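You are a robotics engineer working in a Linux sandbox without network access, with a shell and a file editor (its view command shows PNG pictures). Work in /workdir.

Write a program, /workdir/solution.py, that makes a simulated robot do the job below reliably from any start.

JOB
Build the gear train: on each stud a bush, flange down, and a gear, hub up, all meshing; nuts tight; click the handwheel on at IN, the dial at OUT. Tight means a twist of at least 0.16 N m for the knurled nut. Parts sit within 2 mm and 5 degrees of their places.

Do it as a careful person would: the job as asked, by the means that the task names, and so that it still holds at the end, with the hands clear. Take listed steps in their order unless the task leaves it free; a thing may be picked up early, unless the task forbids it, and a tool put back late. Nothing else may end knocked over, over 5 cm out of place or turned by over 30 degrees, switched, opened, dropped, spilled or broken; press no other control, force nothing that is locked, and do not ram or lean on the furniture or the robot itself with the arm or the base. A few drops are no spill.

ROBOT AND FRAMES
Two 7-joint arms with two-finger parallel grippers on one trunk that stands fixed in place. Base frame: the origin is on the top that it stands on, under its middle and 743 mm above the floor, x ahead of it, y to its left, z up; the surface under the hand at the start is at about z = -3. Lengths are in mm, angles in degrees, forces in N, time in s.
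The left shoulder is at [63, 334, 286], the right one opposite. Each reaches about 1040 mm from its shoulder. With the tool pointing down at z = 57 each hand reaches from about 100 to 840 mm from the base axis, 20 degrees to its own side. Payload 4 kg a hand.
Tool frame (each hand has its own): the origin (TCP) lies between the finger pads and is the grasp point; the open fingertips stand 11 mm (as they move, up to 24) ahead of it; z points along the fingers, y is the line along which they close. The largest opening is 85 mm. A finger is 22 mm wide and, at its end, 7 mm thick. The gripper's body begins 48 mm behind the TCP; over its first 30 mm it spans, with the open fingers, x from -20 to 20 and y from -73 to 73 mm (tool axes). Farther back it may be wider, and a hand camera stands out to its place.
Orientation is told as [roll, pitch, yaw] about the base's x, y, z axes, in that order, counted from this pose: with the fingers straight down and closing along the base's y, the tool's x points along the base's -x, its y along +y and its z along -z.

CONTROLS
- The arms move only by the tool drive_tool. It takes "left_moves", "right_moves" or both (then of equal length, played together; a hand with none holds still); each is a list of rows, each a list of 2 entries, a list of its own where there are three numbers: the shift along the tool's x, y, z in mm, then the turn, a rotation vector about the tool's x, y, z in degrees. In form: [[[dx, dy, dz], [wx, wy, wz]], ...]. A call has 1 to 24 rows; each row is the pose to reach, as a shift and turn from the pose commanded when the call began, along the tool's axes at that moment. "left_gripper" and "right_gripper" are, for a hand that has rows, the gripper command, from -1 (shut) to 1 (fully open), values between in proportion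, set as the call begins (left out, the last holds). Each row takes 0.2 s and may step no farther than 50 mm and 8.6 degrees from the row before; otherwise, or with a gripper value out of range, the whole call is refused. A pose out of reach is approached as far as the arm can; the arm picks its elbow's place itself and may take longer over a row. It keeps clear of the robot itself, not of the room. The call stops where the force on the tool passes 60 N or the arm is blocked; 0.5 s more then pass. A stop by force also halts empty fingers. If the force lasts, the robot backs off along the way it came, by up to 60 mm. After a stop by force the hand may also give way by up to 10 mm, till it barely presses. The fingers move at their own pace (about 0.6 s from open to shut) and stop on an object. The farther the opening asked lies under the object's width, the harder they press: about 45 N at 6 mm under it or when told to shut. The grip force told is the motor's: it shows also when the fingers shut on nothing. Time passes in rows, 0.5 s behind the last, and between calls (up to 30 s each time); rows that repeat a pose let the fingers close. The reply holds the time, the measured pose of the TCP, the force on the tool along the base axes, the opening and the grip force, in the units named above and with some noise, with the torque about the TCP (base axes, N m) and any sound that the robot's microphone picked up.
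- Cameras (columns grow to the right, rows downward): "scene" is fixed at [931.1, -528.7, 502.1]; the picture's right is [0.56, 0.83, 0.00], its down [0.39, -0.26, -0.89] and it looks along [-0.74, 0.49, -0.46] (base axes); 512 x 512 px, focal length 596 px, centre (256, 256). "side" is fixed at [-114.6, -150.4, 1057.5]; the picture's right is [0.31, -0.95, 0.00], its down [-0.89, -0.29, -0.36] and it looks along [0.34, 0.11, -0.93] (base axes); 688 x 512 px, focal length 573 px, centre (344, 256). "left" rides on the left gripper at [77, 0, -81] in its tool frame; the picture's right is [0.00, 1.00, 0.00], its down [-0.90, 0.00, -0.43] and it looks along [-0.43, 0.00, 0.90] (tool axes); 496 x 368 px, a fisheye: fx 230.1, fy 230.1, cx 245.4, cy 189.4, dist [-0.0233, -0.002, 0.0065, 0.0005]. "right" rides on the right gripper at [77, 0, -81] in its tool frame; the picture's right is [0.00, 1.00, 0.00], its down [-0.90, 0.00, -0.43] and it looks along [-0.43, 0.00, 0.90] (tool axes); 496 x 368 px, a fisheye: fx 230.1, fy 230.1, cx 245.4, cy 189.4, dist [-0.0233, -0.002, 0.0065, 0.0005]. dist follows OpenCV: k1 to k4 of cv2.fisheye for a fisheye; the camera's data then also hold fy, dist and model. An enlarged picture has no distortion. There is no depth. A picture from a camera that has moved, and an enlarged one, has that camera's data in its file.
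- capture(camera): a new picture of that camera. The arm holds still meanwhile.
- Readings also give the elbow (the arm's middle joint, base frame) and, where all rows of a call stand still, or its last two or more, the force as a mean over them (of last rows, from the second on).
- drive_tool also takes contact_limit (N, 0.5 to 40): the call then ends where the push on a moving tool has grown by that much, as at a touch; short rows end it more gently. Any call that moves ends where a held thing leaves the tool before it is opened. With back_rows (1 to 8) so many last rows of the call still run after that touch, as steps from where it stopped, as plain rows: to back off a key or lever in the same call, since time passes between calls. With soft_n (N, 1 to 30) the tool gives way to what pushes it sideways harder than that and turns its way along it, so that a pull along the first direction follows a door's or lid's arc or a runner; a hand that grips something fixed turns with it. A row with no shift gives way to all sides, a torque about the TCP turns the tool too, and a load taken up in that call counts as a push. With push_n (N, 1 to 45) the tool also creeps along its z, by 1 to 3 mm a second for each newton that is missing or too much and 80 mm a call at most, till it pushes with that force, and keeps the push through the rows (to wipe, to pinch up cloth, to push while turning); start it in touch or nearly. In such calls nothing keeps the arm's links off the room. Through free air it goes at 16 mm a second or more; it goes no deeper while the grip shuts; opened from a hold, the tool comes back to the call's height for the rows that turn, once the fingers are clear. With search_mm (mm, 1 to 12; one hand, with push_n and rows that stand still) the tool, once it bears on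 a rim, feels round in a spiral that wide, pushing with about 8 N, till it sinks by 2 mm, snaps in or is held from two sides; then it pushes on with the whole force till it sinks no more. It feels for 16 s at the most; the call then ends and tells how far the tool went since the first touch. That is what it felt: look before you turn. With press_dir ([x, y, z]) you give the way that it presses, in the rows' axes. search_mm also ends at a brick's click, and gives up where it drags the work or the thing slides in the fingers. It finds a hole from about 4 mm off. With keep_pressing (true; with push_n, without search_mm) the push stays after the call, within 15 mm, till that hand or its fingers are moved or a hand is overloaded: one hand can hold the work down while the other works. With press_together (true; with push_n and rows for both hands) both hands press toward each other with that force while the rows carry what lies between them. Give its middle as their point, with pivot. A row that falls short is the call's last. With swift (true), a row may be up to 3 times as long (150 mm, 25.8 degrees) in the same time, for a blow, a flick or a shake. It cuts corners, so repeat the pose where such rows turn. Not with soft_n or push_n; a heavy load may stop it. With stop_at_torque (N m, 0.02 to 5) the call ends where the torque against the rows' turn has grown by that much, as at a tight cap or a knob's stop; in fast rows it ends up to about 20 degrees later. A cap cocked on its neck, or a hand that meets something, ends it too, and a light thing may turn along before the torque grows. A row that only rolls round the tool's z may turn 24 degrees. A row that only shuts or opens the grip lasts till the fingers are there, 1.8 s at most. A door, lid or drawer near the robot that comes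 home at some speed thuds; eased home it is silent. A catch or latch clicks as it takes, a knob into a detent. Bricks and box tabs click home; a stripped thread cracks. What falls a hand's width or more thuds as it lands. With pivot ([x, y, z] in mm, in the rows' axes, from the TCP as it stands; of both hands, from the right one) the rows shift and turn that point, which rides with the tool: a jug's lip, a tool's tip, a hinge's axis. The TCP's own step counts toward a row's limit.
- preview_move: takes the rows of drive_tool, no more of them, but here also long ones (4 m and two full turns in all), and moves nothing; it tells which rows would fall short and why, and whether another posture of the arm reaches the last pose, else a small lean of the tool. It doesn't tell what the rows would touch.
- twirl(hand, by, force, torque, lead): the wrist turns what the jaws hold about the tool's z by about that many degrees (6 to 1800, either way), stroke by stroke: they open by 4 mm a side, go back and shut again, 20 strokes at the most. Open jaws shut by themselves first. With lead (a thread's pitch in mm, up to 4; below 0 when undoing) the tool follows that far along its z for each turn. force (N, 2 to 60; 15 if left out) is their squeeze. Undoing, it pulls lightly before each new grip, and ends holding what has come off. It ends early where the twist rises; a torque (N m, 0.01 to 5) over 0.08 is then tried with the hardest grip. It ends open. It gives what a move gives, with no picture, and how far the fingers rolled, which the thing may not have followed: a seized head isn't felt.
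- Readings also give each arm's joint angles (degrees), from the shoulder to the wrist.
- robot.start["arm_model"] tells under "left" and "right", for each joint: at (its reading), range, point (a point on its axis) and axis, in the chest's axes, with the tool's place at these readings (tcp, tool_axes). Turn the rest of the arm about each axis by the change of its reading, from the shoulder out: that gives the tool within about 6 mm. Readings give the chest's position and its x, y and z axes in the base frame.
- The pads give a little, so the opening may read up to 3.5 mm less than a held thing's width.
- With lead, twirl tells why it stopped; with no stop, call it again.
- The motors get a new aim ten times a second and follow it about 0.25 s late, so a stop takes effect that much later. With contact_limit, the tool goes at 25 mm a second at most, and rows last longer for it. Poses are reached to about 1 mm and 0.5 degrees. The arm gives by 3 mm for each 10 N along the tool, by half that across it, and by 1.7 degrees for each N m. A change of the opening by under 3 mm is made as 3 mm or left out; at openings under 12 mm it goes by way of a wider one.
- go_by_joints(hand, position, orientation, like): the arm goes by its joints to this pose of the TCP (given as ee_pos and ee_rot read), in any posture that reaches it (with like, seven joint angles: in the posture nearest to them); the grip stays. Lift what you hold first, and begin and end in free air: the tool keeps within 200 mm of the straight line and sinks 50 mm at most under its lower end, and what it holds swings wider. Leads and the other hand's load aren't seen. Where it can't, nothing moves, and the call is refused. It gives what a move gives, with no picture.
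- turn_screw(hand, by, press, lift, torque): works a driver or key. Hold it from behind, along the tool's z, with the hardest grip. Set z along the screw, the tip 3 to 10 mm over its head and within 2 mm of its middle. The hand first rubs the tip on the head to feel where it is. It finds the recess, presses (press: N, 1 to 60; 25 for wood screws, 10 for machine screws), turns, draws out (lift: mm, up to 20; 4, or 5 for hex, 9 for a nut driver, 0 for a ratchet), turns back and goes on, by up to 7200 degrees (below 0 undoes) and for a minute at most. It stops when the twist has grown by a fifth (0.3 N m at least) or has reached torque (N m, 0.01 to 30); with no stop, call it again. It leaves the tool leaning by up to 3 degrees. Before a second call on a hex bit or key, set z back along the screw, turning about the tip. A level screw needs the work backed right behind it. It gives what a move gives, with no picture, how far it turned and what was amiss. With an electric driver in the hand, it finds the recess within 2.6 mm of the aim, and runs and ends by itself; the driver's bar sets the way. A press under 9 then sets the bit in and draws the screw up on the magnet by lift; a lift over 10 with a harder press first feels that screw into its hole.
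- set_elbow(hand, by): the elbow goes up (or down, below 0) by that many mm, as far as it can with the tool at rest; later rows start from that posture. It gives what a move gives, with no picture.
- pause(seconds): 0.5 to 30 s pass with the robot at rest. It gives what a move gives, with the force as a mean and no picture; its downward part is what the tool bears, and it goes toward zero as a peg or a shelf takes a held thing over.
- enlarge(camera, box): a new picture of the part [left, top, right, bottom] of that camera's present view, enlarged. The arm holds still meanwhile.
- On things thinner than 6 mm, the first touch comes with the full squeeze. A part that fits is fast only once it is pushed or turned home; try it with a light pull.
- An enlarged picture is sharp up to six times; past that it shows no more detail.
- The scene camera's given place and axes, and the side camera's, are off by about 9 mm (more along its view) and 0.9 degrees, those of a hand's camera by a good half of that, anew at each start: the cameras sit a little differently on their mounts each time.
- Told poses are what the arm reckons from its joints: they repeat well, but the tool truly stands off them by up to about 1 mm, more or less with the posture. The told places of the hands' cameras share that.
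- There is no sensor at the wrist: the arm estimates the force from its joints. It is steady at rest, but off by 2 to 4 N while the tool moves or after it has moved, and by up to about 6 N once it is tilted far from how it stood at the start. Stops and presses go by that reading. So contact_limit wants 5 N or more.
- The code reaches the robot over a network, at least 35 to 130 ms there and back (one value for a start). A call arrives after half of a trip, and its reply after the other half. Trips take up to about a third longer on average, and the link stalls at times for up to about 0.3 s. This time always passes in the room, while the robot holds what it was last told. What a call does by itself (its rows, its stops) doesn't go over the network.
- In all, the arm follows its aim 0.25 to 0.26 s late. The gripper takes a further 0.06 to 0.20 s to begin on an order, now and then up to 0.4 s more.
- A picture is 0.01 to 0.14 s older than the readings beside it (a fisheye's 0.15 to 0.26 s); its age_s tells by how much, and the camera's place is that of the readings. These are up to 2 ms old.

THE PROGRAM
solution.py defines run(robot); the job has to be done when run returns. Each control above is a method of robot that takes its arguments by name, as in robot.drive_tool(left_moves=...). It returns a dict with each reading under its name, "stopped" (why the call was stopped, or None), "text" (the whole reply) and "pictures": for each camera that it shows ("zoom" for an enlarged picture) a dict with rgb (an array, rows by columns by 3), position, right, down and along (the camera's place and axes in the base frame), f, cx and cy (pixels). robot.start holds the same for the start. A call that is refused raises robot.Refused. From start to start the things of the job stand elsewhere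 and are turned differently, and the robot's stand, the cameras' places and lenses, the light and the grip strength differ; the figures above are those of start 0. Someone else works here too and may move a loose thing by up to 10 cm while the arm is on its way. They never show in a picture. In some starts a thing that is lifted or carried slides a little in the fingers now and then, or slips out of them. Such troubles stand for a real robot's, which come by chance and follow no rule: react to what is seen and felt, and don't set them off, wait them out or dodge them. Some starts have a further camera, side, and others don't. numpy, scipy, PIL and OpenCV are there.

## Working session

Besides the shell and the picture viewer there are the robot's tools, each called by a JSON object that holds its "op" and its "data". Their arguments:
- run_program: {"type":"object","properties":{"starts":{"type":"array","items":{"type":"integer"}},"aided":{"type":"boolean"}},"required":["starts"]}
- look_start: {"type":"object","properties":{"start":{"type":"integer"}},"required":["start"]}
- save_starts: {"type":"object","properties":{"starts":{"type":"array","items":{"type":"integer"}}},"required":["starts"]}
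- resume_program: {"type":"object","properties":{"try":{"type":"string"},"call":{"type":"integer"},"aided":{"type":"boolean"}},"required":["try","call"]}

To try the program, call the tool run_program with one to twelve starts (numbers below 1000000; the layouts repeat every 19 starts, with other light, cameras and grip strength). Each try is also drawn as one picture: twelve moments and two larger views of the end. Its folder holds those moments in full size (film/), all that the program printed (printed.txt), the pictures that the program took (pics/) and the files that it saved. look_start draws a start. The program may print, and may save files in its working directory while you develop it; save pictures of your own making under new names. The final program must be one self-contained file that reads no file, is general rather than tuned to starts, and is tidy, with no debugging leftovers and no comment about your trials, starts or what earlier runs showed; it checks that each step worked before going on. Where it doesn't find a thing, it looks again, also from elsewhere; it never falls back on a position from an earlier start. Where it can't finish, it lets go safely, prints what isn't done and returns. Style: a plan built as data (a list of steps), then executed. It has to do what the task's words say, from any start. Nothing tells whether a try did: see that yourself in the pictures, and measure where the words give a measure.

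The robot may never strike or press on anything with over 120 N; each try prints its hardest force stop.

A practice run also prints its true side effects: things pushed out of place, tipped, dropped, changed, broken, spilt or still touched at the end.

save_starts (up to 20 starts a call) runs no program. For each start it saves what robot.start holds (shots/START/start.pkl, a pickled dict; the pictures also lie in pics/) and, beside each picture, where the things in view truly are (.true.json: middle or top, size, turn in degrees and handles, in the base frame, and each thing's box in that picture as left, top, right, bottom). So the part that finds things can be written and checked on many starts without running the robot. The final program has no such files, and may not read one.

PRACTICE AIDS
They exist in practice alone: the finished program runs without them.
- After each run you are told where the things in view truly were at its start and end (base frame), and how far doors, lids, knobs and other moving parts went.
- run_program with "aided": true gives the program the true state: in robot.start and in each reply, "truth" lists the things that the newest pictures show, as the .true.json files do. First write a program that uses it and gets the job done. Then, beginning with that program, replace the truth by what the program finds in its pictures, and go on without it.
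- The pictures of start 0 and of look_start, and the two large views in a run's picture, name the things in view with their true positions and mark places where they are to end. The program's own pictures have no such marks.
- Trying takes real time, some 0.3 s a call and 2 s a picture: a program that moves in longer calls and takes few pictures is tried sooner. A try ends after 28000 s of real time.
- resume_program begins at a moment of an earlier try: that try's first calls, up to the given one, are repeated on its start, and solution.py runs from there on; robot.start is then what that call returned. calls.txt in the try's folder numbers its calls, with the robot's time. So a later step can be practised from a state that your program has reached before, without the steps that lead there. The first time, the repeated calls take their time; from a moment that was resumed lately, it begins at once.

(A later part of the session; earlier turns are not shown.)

```bash
cd /workdir && cat src/h_see.py src/j_plan.py src/y_dev.py src/x_tumble.py
```

```text
# ---------------------------------------------------------------- looking

def find_board(cell):
    """Finds the board, and with it the bench, in the pictures of all cameras."""
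    grid, yaws = level_grid([350, 0, PLATE_HEIGHT - 5], 500, 5), np.arange(0.0, 360, 5)
    votes = 0
    for camera in cell.robot.start["pictures"]:
        view = View(cell.robot.capture(camera=camera)["pictures"][camera])
        scores = board_scores(view, grid, view.shows(grid) & ~cell.hidden(view, grid), yaws).clip(0)
        weight = 0.1 if view.lens is None else 0.5
        votes = votes + ndimage.maximum_filter(scores, (1, 5, 5)) ** 2 + weight * scores ** 2
    best = peak(votes)
    if votes[best] < 0.9:
        for hand in cell.hands:
            hand.glide(hand.aim[0] + [-30, 0, 60], turn([0, 12, 0]) @ hand.aim[1])
        raise Trouble("the board is not in sight")
    cell.middle, cell.yaw = grid[best[1:]] - PLATE_HEIGHT * UP, yaws[best[0]]


def view_poses(hand, target, yaws, leans, distances):
    """Tool poses that put the target in the middle of the hand's picture."""
    axes = tool_axes(yaws, leans)
    return target - apply(axes, hand.eye[0] + distances[:, None] * hand.eye[1][:, 2]), axes


def variety(turns):
    """How much a set of tool orientations differs, in its three main directions."""
    offsets = np.vstack(turns - np.mean(turns, 0))
    return np.linalg.eigvalsh(offsets.T @ offsets)


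def face_board(cell, hand, earlier, distance, aside):
    """Looks at the board: first from above, then from where it differs most from earlier looks."""
    yaws, leans, distances = combinations(np.arange(0, 360, 30), [0, 25, 50], [190, 240, 320])
    places, axes = view_poses(hand, cell.middle + 55 * UP + aside * heading(cell.yaw),
                              cell.yaw + yaws, leans, distances)
    costs = np.abs(distances - distance) / 2
    if earlier:
        costs -= [150 * np.log(variety(earlier + [one]) + 0.03) @ [1, 0.3, 0.3] for one in axes]
    else:
        costs += 2 * np.abs(leans - 25) + 80 * np.abs(heading(yaws)[:, 0])
    row = cell.middle + 55 * UP + np.linspace(-100, 100, 9)[:, None] * heading(cell.yaw)
    ways = cell.ways(hand, places[:, None], axes, costs)
    for way in ways:
        lens = hand.outlook(way.places[0], way.axes[0])
        way.cost += 15 * cell.hidden(lens, row, hand, way.postures[0], 7).sum()
    return cell.enter(ways, "look at the board").axes[0]


def square_up(cell, view):
    """Corrects the board's place by a picture from above."""
    grid, yaws = level_grid(cell.middle + PLATE_HEIGHT * UP, 220, 2), cell.yaw + np.arange(-6, 6.5, 0.5)
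    scores = board_scores(view, grid, view.shows(grid), yaws)
    best = peak(scores)
    if scores[best] < 0.5:
        raise Trouble("the board does not show from above")
    cell.middle, cell.yaw = grid[best[1:]] - PLATE_HEIGHT * UP, yaws[best[0]]


def rough_studs(cell, view):
    """The studs' feet, from the brightest spots of steel on the plate."""
    grid = level_grid(cell.middle + (PLATE_HEIGHT + 30) * UP, 130, 1)
    rgb, local = view.colours(grid), cell.on_bench(grid)
    steel = np.log(rgb[..., 0] + rgb[..., 2] + 20)
    spots = ndimage.gaussian_filter(steel, 2) - ndimage.gaussian_filter(steel, 6)
    spots *= (np.abs(local[..., 0]) < 108) & (np.abs(local[..., 1] - 10) < 33)
    tops = []
    for _ in STUDS:
        tops.append(grid[peak(spots)])
        spots[apart(grid, tops[-1]) < 26] = 0
    return np.array(sorted(tops, key=lambda top: cell.on_bench(top)[0])) - 30 * UP


def adjust(sightings, feet):
    """The camera mount and stud feet that fit all sightings, and how far each sighting is off."""
    def unpack(values):
        return np.c_[values[7:].reshape(-1, 2), np.full(len(feet), values[6])]

    def misses(values):
        tops = unpack(values) + [stud.height * UP for stud in STUDS]
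        return np.array([(view.remount(values[:6]).pixels(tops[k]) - pixel) / scale
                         for k, view, pixel, scale in sightings])

    start = np.r_[np.zeros(6), feet[0, 2], feet[:, :2].ravel()]
    spread = np.r_[[4] * 3, [0.4] * 3, 6, [20] * 2 * len(feet)]
    values = least_squares(lambda v: np.r_[misses(v).ravel() / 0.25, (v - start) / spread],
                           start, loss="soft_l1", f_scale=2).x
    return values[:6], unpack(values), np.linalg.norm(misses(values), axis=1)


def measure_studs(cell, side):
    """Sights the studs from several sides, which also tells how the camera sits on its mount."""
    hand, sightings, sides = cell.hands[side], [], []
    for stance in ((320, 0), (190, 0), (190, -70), (240, 70), (190, -70), (190, 70), (190, 0)):
        sides.append(face_board(cell, hand, sides, *stance))
        if len(sides) == 1:
            overview = hand.close_up(cell.middle + PLATE_HEIGHT * UP, 170)
            square_up(cell, overview)
            known = cell.other(hand).studs
            feet = rough_studs(cell, overview) if known is None else known
        reach = 14 if len(sightings) < 8 else 7
        for k, (stud, foot) in enumerate(zip(STUDS, feet)):
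            top, lens = foot + stud.height * UP, hand.outlook(*hand.pose())
            if not lens.shows(top, 20) or cell.hidden(lens, top, margin=5):
                continue
            view = hand.close_up(top, 25)
            foot, score = match(view, stud, foot, reach)
            foot, _, share = refine(view, stud, foot)
            if score > 0.4 and share > 0.45:
                sightings.append((k, view, view.pixels(foot + stud.height * UP), magnification(view, top)))
        if sightings:
            hand.mount, feet, misses = adjust(sightings, feet)
    good = [sighting for sighting, miss in zip(sightings, misses) if miss < 1] if sightings else []
    if np.bincount([k for k, *_ in good], minlength=len(STUDS)).min() < 3 or variety(sides)[0] < 0.15:
        hand.mount = np.zeros(6)
        raise Trouble("the studs were not seen well enough")
    hand.mount, hand.studs, misses = adjust(good, feet)
    cell.middle[2] = hand.studs[0, 2] - PLATE_HEIGHT
    square_up(cell, overview.remount(hand.mount))
    note("calibrated", variety(sides), hand.name, hand.mount, hand.studs.ravel(), apart(hand.studs[1:], hand.studs[:-1]), len(sightings), len(good), misses.mean(), misses.max())


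def choose_gears(cell):
    """Gears mesh where the studs stand apart by the sum of the pitch radii and a little play."""
    studs = np.mean([hand.studs for hand in cell.hands], 0)
    spans = apart(studs[1:], studs[:-1]) - 0.6

    def misfit(train):
        return np.abs([a.teeth + b.teeth for a, b in itertools.pairwise(train)] - spans).max()

    cell.train = min(itertools.permutations(GEARS), key=misfit)
    if misfit(cell.train) > 1.5:
        raise Trouble("no order of the gears fits the studs")


def open_bench(cell, points):
    """Which points lie over the bench top where a loose part can be."""
    local = np.abs(cell.on_bench(points))[..., :2]
    taken = (local < PLINTH_HALF + 7).all(-1) | (local < (170, 16)).all(-1)
    for solid in (TRUNK[0], *TRUNK[-2:]):
        taken |= solid.distance(points * [1, 1, 0]) < 8
    return (local < BENCH_HALF - 12).all(-1) & ~taken


def blemishes(cell, view):
    """A grid over the bench, and how much each point stands out from the bare top (-1: unseen)."""
    grid = level_grid(np.r_[view.place[:2], cell.middle[2] + 10], 520, 2.5)
    seen = view.shows(grid, 8) & open_bench(cell, grid) & (unit(view.place - grid)[..., 2] > 0.62)
    seen[seen] = ~cell.hidden(view, grid[seen], margin=9)
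    if not seen.any():
        return grid, np.full(seen.shape, -1.0)
    rgb = view.colours(grid)
    marks = np.dstack([np.log(rgb.sum(-1) + 30) / 0.3, tint(rgb, 0, 1) / 0.05, tint(rgb, 1, 2) / 0.06])
    coarse = np.where(seen[..., None], marks, np.nan)[::6, ::6]
    patches = np.lib.stride_tricks.sliding_window_view(
        np.pad(coarse, ((5, 5), (5, 5), (0, 0)), constant_values=np.nan), (11, 11), (0, 1))
    bare = np.ma.median(np.ma.masked_invalid(patches.reshape(coarse.shape + (-1,))), -1)
    bare = np.where(np.ma.getmaskarray(bare), np.median(marks[seen], 0), bare.data)
    odd = marks - cv2.resize(np.float32(bare), seen.shape)
    odd = np.minimum(np.linalg.norm(odd, axis=-1), 3) * seen
    return grid, np.where(seen, ndimage.gaussian_filter(odd, 2), -1)


def vantage(cell, spots, weights, height):
    """Takes a camera to where it looks down on the most of the spots; tells which those are."""
    count, ways = 150, []
    for hand in cell.hands:
        targets = spots[cell.rng.choice(len(spots), count, p=weights / weights.sum())]
        targets = targets + cell.rng.normal(0, height / 6, (count, 3)) * [1, 1, 0]
        places, axes = view_poses(hand, targets, cell.rng.uniform(-180, 180, count),
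                                  cell.rng.uniform(0, 35, count), cell.rng.uniform(0.8, 1.1, count) * height)
        ways += cell.ways(hand, places[:, None], axes, cell.rng.uniform(0, 60, count))

    def covered(hand, place, axes, q):
        lens = hand.outlook(place, axes)
        return (lens.shows(spots, 25) & (unit(lens.place - spots)[:, 2] > 0.7)
                & ~cell.hidden(lens, spots, hand, q, 14))

    for way in ways:
        share = weights[covered(way.hand, way.places[0], way.axes[0], way.postures[0])].sum() / weights.sum()
        way.cost = way.cost / 4 - 400 * share
    hand = cell.enter(ways, "look over the bench").hand
    return hand, covered(hand, *hand.pose(), None)


def overlook(cell, around, spread, height):
    """Yields hands that look over the bench, from one place after another, while parts are missing."""
    spots = level_grid(cell.middle + 10 * UP, 760, 20).reshape(-1, 3)
    spots = spots[open_bench(cell, spots)]
    weights = 1 / (1 + (apart(spots, around) / spread) ** 6)
    for _ in range(14):
        if missing(cell):
            hand, covered = vantage(cell, spots, weights, height)
            weights[covered] *= 0.02
            yield hand


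def missing(cell):
    shapes = list(KIT)
    for part in cell.parts + [hand.load for hand in cell.hands if hand.load]:
        if part.shape in shapes:
            shapes.remove(part.shape)
    return shapes


def toothing(view, shape, foot):
    """How strongly teeth show where this gear would have the far half of its rim."""
    angles = bearing(foot - view.place) + np.linspace(-90, 90, 6 * shape.teeth, endpoint=False)
    rim = np.log(view.colours(foot + 8.3 * UP + (shape.teeth - 1) * heading(angles)) + 25)
    rim -= ndimage.uniform_filter1d(rim, 12, axis=0)
    beat = np.exp(1j * shape.teeth * np.radians(angles))[:, None]
    return np.median(np.linalg.norm(ndimage.uniform_filter1d(rim * beat, 24, axis=0), axis=1))


def find_mark(view, shape, foot):
    """The direction of a gear's tooth or of the handwheel's knob."""
    if shape is HANDWHEEL:
        return unit(best_foot(view, KNOB, foot + KNOB_CIRCLE * heading(np.arange(360)), blur=0.6)[0] - foot)
    if not shape.teeth:
        return np.zeros(3)
    angles = np.linspace(0, 360, 24 * shape.teeth, endpoint=False)
    tips = np.log(view.colours(foot + 9 * UP + (shape.teeth + 0.8) * heading(angles)) + 25)
    edges = np.linalg.norm(np.roll(tips, 1, 0) - np.roll(tips, -1, 0), axis=1)
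    edges /= ndimage.uniform_filter1d(edges, 48, mode="wrap") + 0.03
    return heading(np.angle(edges @ np.exp(1j * shape.teeth * np.radians(angles)), deg=True) / shape.teeth)


def recognise(view, place, reach):
    """The shape that best fits a part standing near the place: its foot, score and share."""
    kinds = [BUSH, GEARS[0], NUT, HANDWHEEL, DIAL]
    fits = [match(view, shape, place, reach) for shape in kinds]
    shape, (foot, score) = max(zip(kinds, fits), key=lambda pair: pair[1][1])
    foot, _, share = refine(view, shape, foot)
    if shape.teeth:
        shape = max(GEARS, key=lambda gear: toothing(view, gear, foot))
    note("recognise", shape.name, foot, np.array([f[1] for f in fits]), share); keep("cand", view, place=place, foot=foot)
    return shape, foot, score, share


def odd_spots(cell, hand):
    """Yields the places where the hand's camera shows something unknown; forgets parts that are gone."""
    grid, odd = blemishes(cell, hand.look())
    for part in list(cell.parts):
        there = odd[apart(grid, part.foot) < part.shape.radius + 16]
        if len(there) and 0 <= there.min() and there.max() < 0.6:
            cell.parts.remove(part)
    for _ in range(25):
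        for part in cell.parts:
            odd[apart(grid, part.foot) < part.shape.radius + 16] = 0
        if odd.max() < 0.9:
            return
        place, known = grid[peak(odd)], len(cell.parts)
        yield place
        odd[apart(grid, place) < (14 if len(cell.parts) > known else 30)] = 0


def spot_parts(cell, hand):
    """Notes the upright parts that the hand's camera shows. Too many of a kind are all doubted."""
    for place in odd_spots(cell, hand):
        shape, foot, score, share = recognise(hand.close_up(place, 70), place - 10 * UP, 24)
        if (score > 0.5 and score + share > 1.05 and open_bench(cell, foot)
                and all(apart(foot, part.foot) > 15 for part in cell.parts)):
            cell.parts.append(Part(shape, foot))
    shapes = [part.shape for part in cell.parts]
    cell.parts = [part for part in cell.parts
                  if part.stud is not None or shapes.count(part.shape) <= KIT.count(part.shape)]


def survey(cell, height=450):
    """Looks over the bench till the whole kit is accounted for."""
    for hand in overlook(cell, cell.middle, 350, height):
        spot_parts(cell, hand)


def walk_round(cell, place):
    """Close views of a place, from sides as far apart as the arms allow."""
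    views, sights = [], [-0.9 * UP]
    yaws, leans, distances = combinations(np.arange(0, 360, 20), [-25, -10, 10, 25, 45, 60], [230, 320])
    for _ in range(4):
        ways = []
        for hand in cell.hands:
            places, axes = view_poses(hand, place, yaws, leans, distances)
            rays = place - axes @ hand.eye[1][:, 2] * np.arange(30, 300, 20)[:, None, None]
            room = np.min([solid.distance(rays) for solid in TRUNK + [cell.board()]], (0, 1))
            costs = (900 * np.max(axes @ hand.eye[1][:, 2] @ np.transpose(sights), 1)
                     + 50 * (12 - room).clip(0) + cell.rng.uniform(0, 40, len(yaws)))
            for way in cell.ways(hand, places[:, None], axes, costs):
                lens = hand.outlook(way.places[0], way.axes[0])
                way.cost += 600 * cell.hidden(lens, place, hand, way.postures[0], 8)
                ways.append(way)
        with contextlib.suppress(Trouble):
            views.append(cell.enter(ways, "look from the side").hand.close_up(place, 80))
            sights.append(unit(place - views[-1].place))
    return views


def identify(cell, views, place, reach):
    """The missing part that fits the views best, lying in any way about a place; and its score."""
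    place = np.r_[place[:2], cell.middle[2] + 32]
    things = [cell.bench_solid([0, 0, 0], np.r_[PLATE_HALF, PLATE_HEIGHT]),
              cell.bench_solid([0, 0, 0], np.r_[PLINTH_HALF, PLATE_HEIGHT] - [3, 3, 8]), TRUNK[0], *TRUNK[-2:]]
    things += [solid for part in cell.parts if apart(part.foot, place) < reach + 90 for solid in part.solids()]

    def clearance(points):
        return np.min([points[..., 2] - cell.middle[2]] + [solid.distance(points) for solid in things], 0)

    score, middle, axis, shape = max((fit_anyhow(views, shape, place, reach, clearance) + (shape,)
                                      for shape in set(missing(cell))), key=itemgetter(0))
    note("examine" if len(views) > 1 else "   spot", place, shape.name, score, middle, axis, true_at(middle)); [keep(f"round{k}", v, place=place, name=shape.name, middle=middle, axis=axis, parts=[_part(p) for p in cell.parts], bench=cell.middle[2]) for k, v in enumerate(views) if len(views) > 1]
    axis = np.rint(axis) if abs(axis[2]) > 0.98 else axis
    part = Part(shape, middle - shape.middle * axis, axis)
    for floor in cell.middle[2] + np.array([0, PLATE_HEIGHT]):
        if abs(part.bottom() - floor) < 3.5:
            part.foot[2] += floor - part.bottom()
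    return part, score


def hunt(cell, lost):
    """Looks for a part that went missing: where something of its colour shows on the bench, on
    the board, and beside the other parts."""
    suspects = [(40, cell.middle + x * heading(cell.yaw) + 35 * UP) for x in (-105, -35, 35, 105)]
    suspects += [(120, np.r_[part.foot[:2], cell.middle[2] + 12])
                 for part in cell.parts + [lost] if open_bench(cell, part.foot)]
    examined = []
    for hand in overlook(cell, lost.foot, 150, 330):
        for place in odd_spots(cell, hand):
            if all(apart(place, old) > 12 or cost > 100 for cost, old in suspects):
                score = identify(cell, [hand.close_up(place, 80)], place, 0)[1]
                suspects.append((np.interp(score, [0, 0.5, 1], [500, 0, -100]), place))
        costs = [cost + apart(place, lost.foot) / 2 + sum(250 * (apart(place, old) < 45) for old in examined)
                 for cost, place in suspects]
        examined.append(suspects[np.argmin(costs)][1])
        part, score = identify(cell, walk_round(cell, examined[-1]), examined[-1], 48)
        if 0.25 < score < 0.5 and apart(part.middle(), examined[-1]) > 35:
            part, score = identify(cell, walk_round(cell, part.middle()), part.middle(), 0)
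        if score > 0.38 - len(examined) / 200:
            cell.parts.append(part)
            if part.shape is lost.shape:
                return

# ---------------------------------------------------------------- the plan

@dataclass
class Step:
    what: str
    action: callable
    arguments: tuple = ()
    attempts: int = 10


PLAN = [
    Step("find the board", find_board, attempts=4),
    Step("measure the studs with the left hand", measure_studs, (0,), attempts=4),
    Step("measure the studs with the right hand", measure_studs, (1,), attempts=4),
    Step("choose a gear for each stud", choose_gears, attempts=1),
    Step("look for the parts", survey),
    *(Step(f"bush on stud {stud + 1}", fit, (BUSH, stud, seat_bush)) for stud in range(5)),
    *(Step(f"gear in mesh on stud {stud + 1}", fit, (None, stud, mesh_gear)) for stud in range(5)),
    *(Step(f"nut tight on stud {stud + 1}", fit, (NUT, stud, tighten_nut)) for stud in (1, 2, 3)),
    Step("handwheel clicked on at IN", fit, (HANDWHEEL, 0, click_on)),
    Step("dial clicked on at OUT", fit, (DIAL, 4, click_on)),
]


def carry_out(cell, step):
    """Tries a step till it has worked or its attempts are used up."""
    for cell.attempt in range(step.attempts):
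        try:
            for hand in cell.hands:
                hand.withdraw()
            checkpoint(cell, step)
            step.action(cell, *step.arguments)
            return True
        except (Trouble, cell.robot.Refused) as trouble:
            print(f"{step.what}: {trouble}")
            note("TROUBLE", step.what, trouble)
            if isinstance(trouble, Dropped):
                note("dropped at", trouble.part.foot, cell.on_bench(trouble.part.foot))
                cell.expect_below(trouble.part)
            if isinstance(trouble, Hopeless):
                break
    return False


def run(robot):
    cell = Cell(robot)
    left = list(itertools.dropwhile(lambda step: carry_out(cell, step), resumed(cell, PLAN)))
    print("Not done: " + "; ".join(step.what for step in left) if left else "The gear train is built.")

# ---- development only
import pickle as _pk, time as _time
np.set_printoptions(precision=2, suppress=True, linewidth=200)
_D = dict(n=0, clock=0, truth=None, t0=_time.time())
def note(*a):
    print(f"[{_D['n']} {_D['clock']:.0f}s]", *[round(float(x), 2) if isinstance(x, (float, np.floating)) else str(x).replace('array', '') for x in a], flush=True, file=open('log.txt', 'a'))
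class _Spy:
    def __init__(s, r): s.r = r; s.start = r.start; s.Refused = r.Refused; _D['truth'] = r.start.get('truth')
    def __getattr__(s, n):
        def f(**k):
            _D['n'] += 1
            if _time.time() - _D['t0'] > globals().get('CAP', 1e9): raise SystemExit('cap')
            try: o = getattr(s.r, n)(**k)
            except s.Refused as e:
                note('REFUSED', n, e); raise
            _D['clock'] = o.get('clock', _D['clock']); _D['truth'] = o.get('truth') or _D['truth']
            for t in o.get('truth') or []:
                if t['tilt'] > 12 and (t['name'], tuple(t['centre'])) not in _D.setdefault('odd', []) and n in ('capture', 'enlarge'): _D['odd'].append((t['name'], tuple(t['centre']))); note('TILTED', t['name'], t['centre'], t['tilt'])
            extra = {a: b for a, b in o.items() if b is not None and not a.startswith(('left_', 'right_', 'chest', 'text', 'clock', 'truth', 'pictures', 'stopped in')) and 'joints allow' not in a}
            if n == 'preview_move': extra = 'fall short' in o['text'] and o['text'][:500]
            if extra and n not in ('enlarge', 'capture'): note('  ', n, str(extra).replace('the force on the tool changed by as much as was asked', 'TOUCH').replace("; the commanded pose now lies on the row's line, as far along as the tool got", '').replace('; the commanded pose is now the measured one', ' (M)'))
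            return o
        return f
def keep(tag, view, **k):
    v = dict(view.__dict__); v['rgb'] = cv2.imencode('.jpg', np.uint8(view.rgb), [1, 97, cv2.IMWRITE_JPEG_SAMPLING_FACTOR, cv2.IMWRITE_JPEG_SAMPLING_FACTOR_444])[1]
    _pk.dump(dict(view=v, truth=_D['truth'], **k), open(f"{tag}_{_D['n']:04d}.pkl", 'wb'))
def true_parts():
    N = {'gear bush': BUSH, 'knurled nut': NUT, 'dial': DIAL, 'handwheel': HANDWHEEL}
    N.update({g.name.replace(' gear', ' train gear'): g for g in GEARS})
    return [Part(N[t['name']], np.r_[t['centre'][:2], t['foot_top_z'][0]]) for t in _D['truth'] or [] if t['name'] in N]
def true_load(hand):
    place, axes = hand.pose()
    T = [t for t in _D['truth'] or [] if np.linalg.norm(t['centre'] - place) < 45]
    return [(t['name'][-9:], (np.r_[t['centre'][:2], t['foot_top_z'][0]] - place) @ axes, t['tilt'], t['yaw']) for t in T]
def true_at(foot): return [(t["name"][-9:], t["centre"], t["tilt"]) for t in _D["truth"] or [] if apart(t["centre"], foot) < 12]
def _part(p): return p and (KIT.index(p.shape), p.foot, p.axis, p.mark, p.stud)
def _unpart(p): return p and Part(KIT[p[0]], *p[1:])
def checkpoint(cell, step):
    note('=====', step.what)
    d = dict(step=PLAN.index(step), cell={k: v for k, v in cell.__dict__.items() if k not in ('robot', 'hands', 'parts', 'train')},
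             parts=[_part(p) for p in cell.parts], train=cell.train and [KIT.index(g) for g in cell.train],
             hands=[dict({k: v for k, v in h.__dict__.items() if k in ('mount', 'studs', 'aim')}, load=_part(h.load)) for h in cell.hands])
    _pk.dump(d, open(f"state_{_D['n']:04d}.pkl", 'wb'))
def resumed(cell, plan):
    if not _STATE: return plan
    d = _STATE
    cell.__dict__.update(d['cell']); cell.parts = [_unpart(p) for p in d['parts']]; cell.train = d['train'] and [KIT[i] for i in d['train']]
    for h, e in zip(cell.hands, d['hands']): h.__dict__.update(e); h.load = _unpart(e['load'])
    return plan[d['step']:]
_STATE = None
#STATE
_run = run
def run(robot):
    spy = _Spy(robot)
    if _STATE:
        _D['n'] = _STATE['n']; spy.start = dict(robot.start, arm_model=_STATE['arm_model'])
        spy.start['pictures'] = {c: spy.capture(camera=c)['pictures'][c] for c in ('left', 'right')}
        spy.start.update({k: v for k, v in spy.pause(seconds=.5).items() if k != 'pictures'})
    _pk.dump(spy.start['arm_model'], open('arm_model.pkl', 'wb'))
    try: _run(spy)
    finally: note('real time', _time.time() - _D['t0'])

def fling(cell, shape, stud):
    global standing_grips
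    shape = shape or cell.train[stud]; R = _D.setdefault('rng', np.random.default_rng(int(abs(cell.middle[0]) * 1000)))
    if cell.attempt or R.random() > (.9 if shape in (DIAL, HANDWHEEL) else .3): return
    big = shape.radius > 15
    lean, to = R.choice([0, 45, 60, 60]), R.choice([-45, -45, -30])
    keep_s = standing_grips
    def forced(part):
        axes = tool_axes(np.arange(0, 360, 15), lean)
        height = part.shape.grip_height + 5 * np.abs(axes[:, 2, 0])
        return part.shape.width, part.foot + height[:, None] * UP + lean / 10 * axes[:, :, 0] + 4 * axes[:, :, 2] * [1, 1, 0], axes, np.zeros(24)
    try:
        P = loose_part(cell, shape)
        standing_grips = forced
        hand = grasp(cell, P, cell.hands); hand.withdraw()
        local = [R.uniform(-120, 120), R.uniform(-50, 50), 24 + 40 + shape.radius] if R.random() < .4 else [R.uniform(-150, 150), R.choice([-1, 1]) * R.uniform(100, 140), R.uniform(40, 110)]
        spot = cell.middle + turn(cell.yaw * UP) @ local
        way = cell.enter(deliveries(cell, hand, Part(shape, hand.load.middle(), tool_axes(0, to)[2]), spot[None]), 'fling')
        hand.way_out = [way.places[0]]; hand.glide(way.places[2], way.axes[2]); hand.load = None; hand.grip(85); hand.withdraw()
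        cell.last_seen = spot + R.normal(0, 30, 3); note('FLUNG', shape.name, lean, to, np.array(local), spot)
    finally: standing_grips = keep_s
def _mix(plan):
    for k, s in enumerate(plan):
        if s.action is fit: yield Step('fling before ' + s.what, fling, s.arguments[:2], 2)
        yield s
PLAN = list(_mix(PLAN)); CAP = 5400
```

```bash
cd /workdir && cat src/i_work.py
```

```text
# ---------------------------------------------------------------- taking and putting down

def lifted(cell, places, hanging=45):
    """The places, raised till what hangs so far under them is where the arms travel."""
    return places + np.c_[(cell.middle[2] + cell.CRUISE + 20 + hanging - places[:, 2]).clip(0)] * UP


def stances(axis, leans):
    """For a load with this axis in the tool, put down at these leans: the tool's upward direction,
    the load's tilt and the drawback. Up to 75 degrees it falls on its foot or its side."""
    ups = tool_axes(0, leans)[:, 2]
    tilts = np.degrees(np.arccos(np.clip(ups @ axis, -1, 1)))
    return ups, tilts, np.interp(tilts, [0, 20, 60, 75, 90, 180], [0, 0.5, 1.5, 3, 6, 5])


def standing_grips(part):
    """Width, fingertip places, tool axes and drawbacks of the grips on an upright part."""
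    yaws, leans = combinations(np.arange(0, 360, 15), [0, 15, -15, 30, -30, 45, 60] if part.stud is None else [0])
    axes = tool_axes(yaws, leans)
    edge = -np.clip(0.3 * leans, -6, 6)
    height = part.shape.grip_height + (11 - np.abs(edge)) * np.abs(axes[:, 2, 0])
    tips = part.foot + height[:, None] * part.axis - edge[:, None] * axes[:, :, 0]
    return part.shape.width, tips, axes, (leans != 0) + np.abs(leans) / 125


def tumbled_grips(part):
    """The same for a part on its side or on its head: the best grips let it be stood up."""
    yaws, leans = combinations(bearing(part.axis) + np.arange(0, 360, 12), [-30, -15, 0, 15, 30, 45, 55, 60, 65])
    axes = tool_axes(yaws, leans)
    axes = axes[np.abs(part.axis @ axes)[:, 1] < 0.42]
    slender = part.shape is BUSH and part.axis[2] > -0.7
    radius, low, high = (BUSH.width / 2, BUSH.height / 2, BUSH.height) if slender else max(part.shape.tiers)
    tips = part.foot + part.axis * (low + high) / 2 + 8 * axes[:, :, 2]
    tips[:, 2] = np.maximum(tips[:, 2], part.bottom() + 2 + 11 * np.abs(axes[:, 2, 0]))
    drawbacks = [stances(axis, np.arange(-45, 61, 5))[2].min() + 4 * abs(axis[1]) for axis in part.axis @ axes]
    return 2 * radius, tips, axes, drawbacks + np.abs(axes[:, 2, 0]) / 2


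def grips(cell, part, hands):
    """Ways to a part: from free air, by way of a look, to the grip."""
    width, tips, axes, drawbacks = standing_grips(part) if part.upright() else tumbled_grips(part)
    places = tips[:, None] - (fingertip(width) + np.c_[[120, 55, 25, 0]]) * axes[:, None, :, 2]
    places[:, 0] = lifted(cell, places[:, 0])
    things = cell.things_near(part.foot, [other for other in cell.parts if apart(other.foot, part.foot) < 6])
    for stud, foot in zip(STUDS, cell.hands[0].studs):
        things += Part(stud, foot).solids() if 6 < apart(foot, part.foot) < 200 else []
    ways = []
    for hand, play in itertools.product(cell.hands, (20, 7)):
        if play == 20 or not any(way.hand is hand for way in ways):
            costs = 250 / (1 + cell.attempt) * (drawbacks + (hand not in hands) + (play < 20))
            ways += cell.ways(hand, places, axes, costs + cell.whim(len(costs)), min(width + play, 85), things)
    return ways


def sight(cell, hand, part):
    """Looks at a part again and tells how far it is from where it was thought to be."""
    shape = part.shape
    view = hand.close_up(part.foot + 0.6 * shape.height * part.axis, shape.radius + 22)
    if part.stud is not None:
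        seen, (foot, score) = shape, match_along(view, shape, hand.studs[part.stud], UP, shape.home - 3, 42)
        note("on stud", shape.name, foot - hand.studs[part.stud], score, true_at(foot)); keep("done", view, foot=foot, name=shape.name, stud=hand.studs[part.stud])
    elif part.upright():
        seen, foot, score, _ = recognise(view, part.foot, 14)
    else:
        seen, (foot, score) = shape, best_foot(view, shape.all_round(), level_grid(part.foot, 10, 0.5), part.axis, 0.6)
        keep("tumbled", view, foot=part.foot, axis=part.axis, name=shape.name); note("tumbled sight", foot - part.foot, score)
    if score < (0.36 if part.upright() else 0.25) or seen is not shape:
        cell.parts.remove(part)
        cell.lost = part
        raise Trouble(f"the {shape.name} is not where it was")
    shift, part.foot, part.mark = foot - part.foot, foot, find_mark(view, shape, foot)
    return shift


def grasp(cell, part, hands):
    """Grips a part; if that can be, with one of these hands and from straight above."""
    shape = part.shape
    way = cell.enter(grips(cell, part, hands), f"the {shape.name}")
    hand = way.hand
    note("take", shape.name, hand.name, part.foot, "lean", np.degrees(np.arcsin(way.axes[0, 2, 0])), way.cost)
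    hand.glide(way.places[1], way.axes[1], opening=max(way.opening, shape.width + 20))
    hand.way_out = [way.places[0]]
    places = way.places + sight(cell, hand, part)
    hand.way_out.insert(0, places[1])
    hand.glide(places[1], opening=way.opening)
    if hand.glide(places[3], step=5, contact_limit=10)["stopped"] and np.linalg.norm(hand.aim[0] - places[3]) > 3:
        hand.withdraw()
        spot_parts(cell, hand)
        raise Trouble(f"the fingers met something on their way to the {shape.name}")
    hand.grip(0)
    cell.parts.remove(part)
    good = abs(hand.width() + 1 - shape.width) < 3.5 if part.upright() else hand.width() > 0.6 * shape.width
    if good and part.upright() and part.stud is None:
        view = hand.close_up(part.foot + 14 * part.axis, shape.width / 2 + 16)
        foot, score = match(view, shape, part.foot, 5, part.axis)
        part.foot, good = refine(view, shape, foot, part.axis)[0], score > 0.3
        keep("grip", view, foot=part.foot, pose=hand.pose(), name=shape.name); note("grip score", score)
    note("gripped", hand.width(), (part.foot - hand.pose()[0]) @ hand.pose()[1], "true", true_load(hand))
    if not good:
        hand.grip(way.opening)
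        cell.lost = part
        raise Trouble(f"the fingers did not get hold of the {shape.name}")
    hand.hold(part)
    hand.way_out[0] = places[1] + 20 * (1 + way.axes[0, 2, 2]) * UP
    return hand


def well_held(hand):
    """Measures how far the held part has slid, and tells whether the grip is still good."""
    part = hand.held()
    shape = part.shape
    view = hand.close_up(part.foot + 12 * part.axis, shape.width / 2 + 18)
    before = hand.held().foot
    part.foot, score = match_along(view, shape, before, part.axis, -12, 4)
    note("held", hand.width(), "slid", (before - part.foot) @ hand.pose()[1], score, "true", true_load(hand)); keep("load", view, foot=before, axis=part.axis, pose=hand.pose(), name=shape.name)
    if score < 0.3:
        return False
    hand.load.foot = hand.load.foot + hand.load.axis * (part.axis @ (part.foot - before))
    return fingertip(shape.width) - hand.load.foot[2] + shape.drums[0][2] > 6


def deliveries(cell, hand, load, feet, costs=0.0):
    """Ways to stand a load upright, with its foot at one of these places."""
    index, yaws = combinations(np.arange(len(feet)), np.arange(0.0, 360, 15))
    axes = turn(yaws[:, None] * UP) @ righting(POINTING_DOWN @ load.axis) @ POINTING_DOWN
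    places = (feet[index] - axes @ load.foot)[:, None] + np.c_[[60, 30, 0]] * UP
    places[:, 0] = lifted(cell, places[:, 0], (load.shape.radius - axes[:, 2] @ load.middle()).clip(45))
    things = cell.things_near(feet, [part for part in cell.parts if apart(part.foot, feet).min() < 6])
    costs = np.broadcast_to(costs, len(feet))[index] + cell.whim(len(yaws))
    return cell.ways(hand, places, axes, costs, load.shape.width + 12, things)


def free_spots(cell, shape):
    """Spots on the bench with room for a part, that both hands reach well; and their costs."""
    spots = level_grid(np.r_[400, 0, cell.middle[2]], 280, 20).reshape(-1, 3)
    room = np.min([solid.distance(spots + 5 * UP) for solid in cell.things_near(spots)], 0)
    room = np.minimum(room, (BENCH_HALF - 40 - np.abs(cell.on_bench(spots)[:, :2])).min(1))
    costs = (np.max([np.abs(apart(spots, hand.arm.shoulder) - 500) for hand in cell.hands], 0)
             + 8 * (shape.radius + 65 - room).clip(0) + 5 * (220 - apart(spots, UP)).clip(0))
    best = np.argsort(costs + cell.whim(len(costs)))[:12]
    return spots[best], costs[best]


def put_aside(cell, hand):
    """Puts the held part on a free spot, as upright as can be."""
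    load, opening = hand.load, hand.width() + 20
    shape, (spots, costs) = load.shape, free_spots(cell, load.shape)
    ups, _, drawbacks = stances(load.axis, np.arange(-55, 71, 5))
    ways = []
    for drawback, up in sorted(zip(250 * drawbacks, ups), key=itemgetter(0)):
        if len(ways) < 100:
            stand = Part(shape, load.foot - up * shape.depth(up @ load.axis), up)
            ways += deliveries(cell, hand, stand, spots, costs + drawback)
    way = cell.enter(ways, f"put the {shape.name} down")
    hand.way_out = [way.places[0]]
    hand.glide(way.places[2] + 55 * UP, way.axes[2])
    hand.glide(way.places[2] - 2 * UP, step=2.5, contact_limit=7)
    part = hand.held()
    note("put aside", np.degrees(np.arccos(part.axis[2])), part.foot, part.bottom() - cell.middle[2], true_load(hand))
    if part.bottom() > cell.middle[2] + 0.6 * shape.height:
        cell.clutter.append(Solid(part.foot, (50, 50, 50), 50))
        raise Trouble(f"something is in the way under the {shape.name}")
    hand.load = None
    hand.grip(opening)
    if part.axis[2] > 0.94:
        cell.parts.append(Part(shape, np.r_[part.foot[:2], cell.middle[2]]))
    else:
        cell.lost = part
    hand.way_out.insert(0, hand.aim[0] - 45 * hand.aim[1][:, 2])
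    hand.withdraw()


def loose_part(cell, shape):
    """The loose part of this shape to take next; it is looked for if need be."""
    def known():
        return [part for part in cell.parts if part.shape is shape and part.stud is None]

    if cell.lost:
        hunt(cell, cell.lost)
        cell.lost = None
    if not known():
        survey(cell, 350)
    if not known():
        cell.parts = [part for part in cell.parts if part.stud is not None]
        survey(cell)
    if not known():
        hunt(cell, Part(shape, cell.middle))
    if not known():
        raise Hopeless(f"no {shape.name} is to be seen")
    return min(known(), key=lambda part: (part.upright(), apart(part.foot, cell.middle)))


def fetch(cell, shape, stud):
    """Brings a part of this shape over a stud, held from straight above; returns the hand."""
    def to_stud(hand, load):
        return deliveries(cell, hand, load, hand.studs[[stud]] + shape.home * UP)

    model = Part(shape, (fingertip(shape.width) + shape.grip_height) * UP, -UP)
    able = [hand for hand in cell.hands if to_stud(hand, model)]
    for _ in range(6):
        hand = next((hand for hand in cell.hands if hand.load), None)
        if not hand:
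            hand = grasp(cell, loose_part(cell, shape), able)
            hand.withdraw()
            if hand in able and hand.load.axis[2] < -0.99:
                hand.way_out = [cell.enter(to_stud(hand, hand.load), f"stud {stud + 1}").places[0]]
                lower(hand, stud, STUDS[stud].height + 14)
                if well_held(hand):
                    return hand
                hand.withdraw()
        put_aside(cell, hand)
    raise Trouble(f"no good grip on the {shape.name}")


# ---------------------------------------------------------------- fitting

def lower(hand, stud, level, offset=0.0, **manner):
    """Moves the held part, upright, to a level on a stud's axis."""
    axes = righting(hand.aim[1] @ hand.load.axis) @ hand.aim[1]
    hand.glide(hand.studs[stud] + offset + level * UP - axes @ hand.load.foot, axes, **manner)
    note("lower", level, (hand.held().foot - hand.studs[stud]) @ axes * [1, 1, -1], hand.reading("contact_force") @ axes) if "contact_limit" in manner else None


def let_go(cell, hand, stud):
    """Opens the fingers and notes that the part is on its stud."""
    part, hand.load = replace(hand.held(), axis=UP, stud=stud), None
    cell.parts.append(part)
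    hand.grip(part.shape.width + 12)
    return part


def line_up_teeth(cell, hand, stud):
    """Turns the held gear so that its teeth stand over the gaps of the gear before it."""
    before, gear = cell.fitted(cell.train[stud - 1], stud - 1), hand.held()
    line = bearing(hand.studs[stud] - hand.studs[stud - 1])
    phase = sum(part.shape.teeth * (bearing(part.mark) - line) for part in (before, gear))
    twist(hand, (180 - phase % 360) / gear.shape.teeth)


def start_on(cell, shape, stud):
    """Fetches a part and feels it over the rim that it has to pass; returns the hand."""
    hand, offset = fetch(cell, shape, stud), 0.0
    if shape.teeth and stud:
        line_up_teeth(cell, hand, stud)
    lower(hand, stud, STUDS[stud].height + 5, step=4)
    for reach in (2.5, 4, None):
        lower(hand, stud, shape.home - 2, offset, step=1.5, contact_limit=14 if shape.teeth else 10)
        if hand.level() < shape.caught:
            return hand
        if reach:
            hand.glide(hand.aim[0], push_n=14, search_mm=reach)
            offset = (hand.held().foot - hand.studs[stud]) * [0.6, 0.6, 0]
    raise Trouble(f"the {shape.name} does not go over stud {stud + 1}")


def press(hand, travel, force=52):
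    """Pushes down, harder and harder, till something snaps, the force is borne or the tool has
    gone so far. Tells whether it snapped. The push stays."""
    floor = hand.pose()[0][2] - travel
    for _ in range(30):
        lacking = force - np.linalg.norm(hand.reading("contact_force"))
        _D.setdefault("press", []).append(f"{hand.pose()[0][2] - floor - travel:.1f}:{force - lacking:.0f}")
        if lacking < 3 or hand.pose()[0][2] < floor:
            break
        reply = hand.glide(hand.aim[0] - min(0.3 * lacking, 4) * UP, step=2.1)
        if any(sound in str(reply.get("heard")) for sound in ("snap", "click")):
            note("press", *_D.pop("press"), "SNAP", hand.load and hand.level(), true_load(hand))
            return True
    note("press", *_D.pop("press"), hand.load and hand.level(), true_load(hand))
    return False


def ease_off(hand, lift=0.0):
    hand.glide(np.r_[hand.aim[0][:2], hand.pose()[0][2] + lift])


def twist(hand, angle):
    """Turns the tool about the upright, anticlockwise as seen from above."""
    hand.glide(hand.aim[0], turn(angle * UP) @ hand.aim[1])


def seat_bush(cell, hand, stud):
    if hand.level() > BUSH.home + 1.2:
        press(hand, hand.level() - BUSH.home + 6, 30)
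    return hand.level() < BUSH.home + 3


def mesh_gear(cell, hand, stud):
    """Pushes the gear home on its bush. Wringing eases the fit, and teeth that meet are lifted
    and turned past each other."""
    shape = hand.load.shape
    for force in (36, 40, 44, 48, 48, 50, 52, 52):
        press(hand, hand.level() - shape.home + 6, force)
        stuck_at = hand.level()
        for angle in (4, -8, 4):
            twist(hand, angle)
        note("wrung", stuck_at, hand.level(), true_load(hand))
        if hand.level() > stuck_at - 0.5:
            if hand.level() < shape.home + 1:
                return True
            ease_off(hand, 3)
            twist(hand, 140 / shape.teeth)
    return False


def proves_tight(hand):
    """Twists the nut on with the hardest grip, and tells whether it bears more than enough."""
    hand.settle()
    idle, borne = hand.reading("wrist_torque")[2], [0, 0]
    hand.grip(0)
    while len(borne) < 20 and min(borne[-2:]) < NUT_TORQUE + 0.05:
        twist(hand, -0.35)
        borne.append(hand.reading("wrist_torque")[2] - idle)
    note("proof", idle, np.array(borne[2:]), true_load(hand))
    hand.grip(NUT.width + 12)
    return sorted(borne)[-2] > NUT_TORQUE - 0.05


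def tighten_nut(cell, hand, stud):
    """Spins the nut down its thread till the twist rises to the torque."""
    nut, seat = let_go(cell, hand, stud), hand.studs[stud, 2] + NUT.home
    nut.foot[:2] = hand.studs[stud, :2]
    over = (fingertip(NUT.width) + NUT.grip_height) * UP
    hand.glide(nut.foot + over, step=2)
    for _ in range(5):
        reply = hand.act("twirl", hand=hand.name, by=1800, torque=NUT_TORQUE, lead=THREAD_PITCH)
        nut.foot[2] = max(nut.foot[2] - THREAD_PITCH * reply.get("fingers rolled", 0) / 360, seat)
        note("twirl", hand.pose()[0] - nut.foot, nut.foot[2] - hand.studs[0, 2], hand.joints()[6], true_load(hand))
        hand.glide(nut.foot + over, righting(-hand.aim[1][:, 2]) @ hand.aim[1])
        if reply["stopped"]:
            break
    return proves_tight(hand)


def click_on(cell, hand, stud):
    """Pushes a wheel till it clicks; if the grip gives first, the shut fingers press on its face."""
    if press(hand, 5):
        return True
    ease_off(hand)
    wheel = let_go(cell, hand, stud)
    over = hand.studs[stud] - 2 * wheel.mark + (wheel.shape.home + WHEEL_FACE + fingertip(0)) * UP
    angle = (bearing(wheel.mark) - bearing(hand.aim[1][:, 0]) + 90) % 180 - 90 if wheel.mark.any() else 0
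    hand.glide(over + 30 * UP)
    hand.glide(over + 30 * UP, turn(angle * UP) @ hand.aim[1], opening=0)
    hand.glide(over - 2 * UP, step=2, contact_limit=8)
    return press(hand, 5) or hand.pose()[0][2] < over[2] + 1.5


def fit(cell, shape, stud, drive_home):
    """Puts a part on its stud, or grips it there again, drives it home and looks at it."""
    shape = shape or cell.train[stud]
    part = cell.fitted(shape, stud)
    hand = grasp(cell, part, cell.hands) if part else start_on(cell, shape, stud)
    try:
        felt_home = drive_home(cell, hand, stud)
    finally:
        ease_off(hand)
        part = let_go(cell, hand, stud) if hand.load else cell.fitted(shape, stud)
    hand.glide(hand.aim[0] + 40 * UP)
    hand.grip(shape.width + 30)
    sight(cell, hand, part)
    hand.withdraw()
    if not felt_home or part.foot[2] > hand.studs[stud, 2] + shape.home + 4.5:
        raise Trouble(f"the {shape.name} is not home yet")
```

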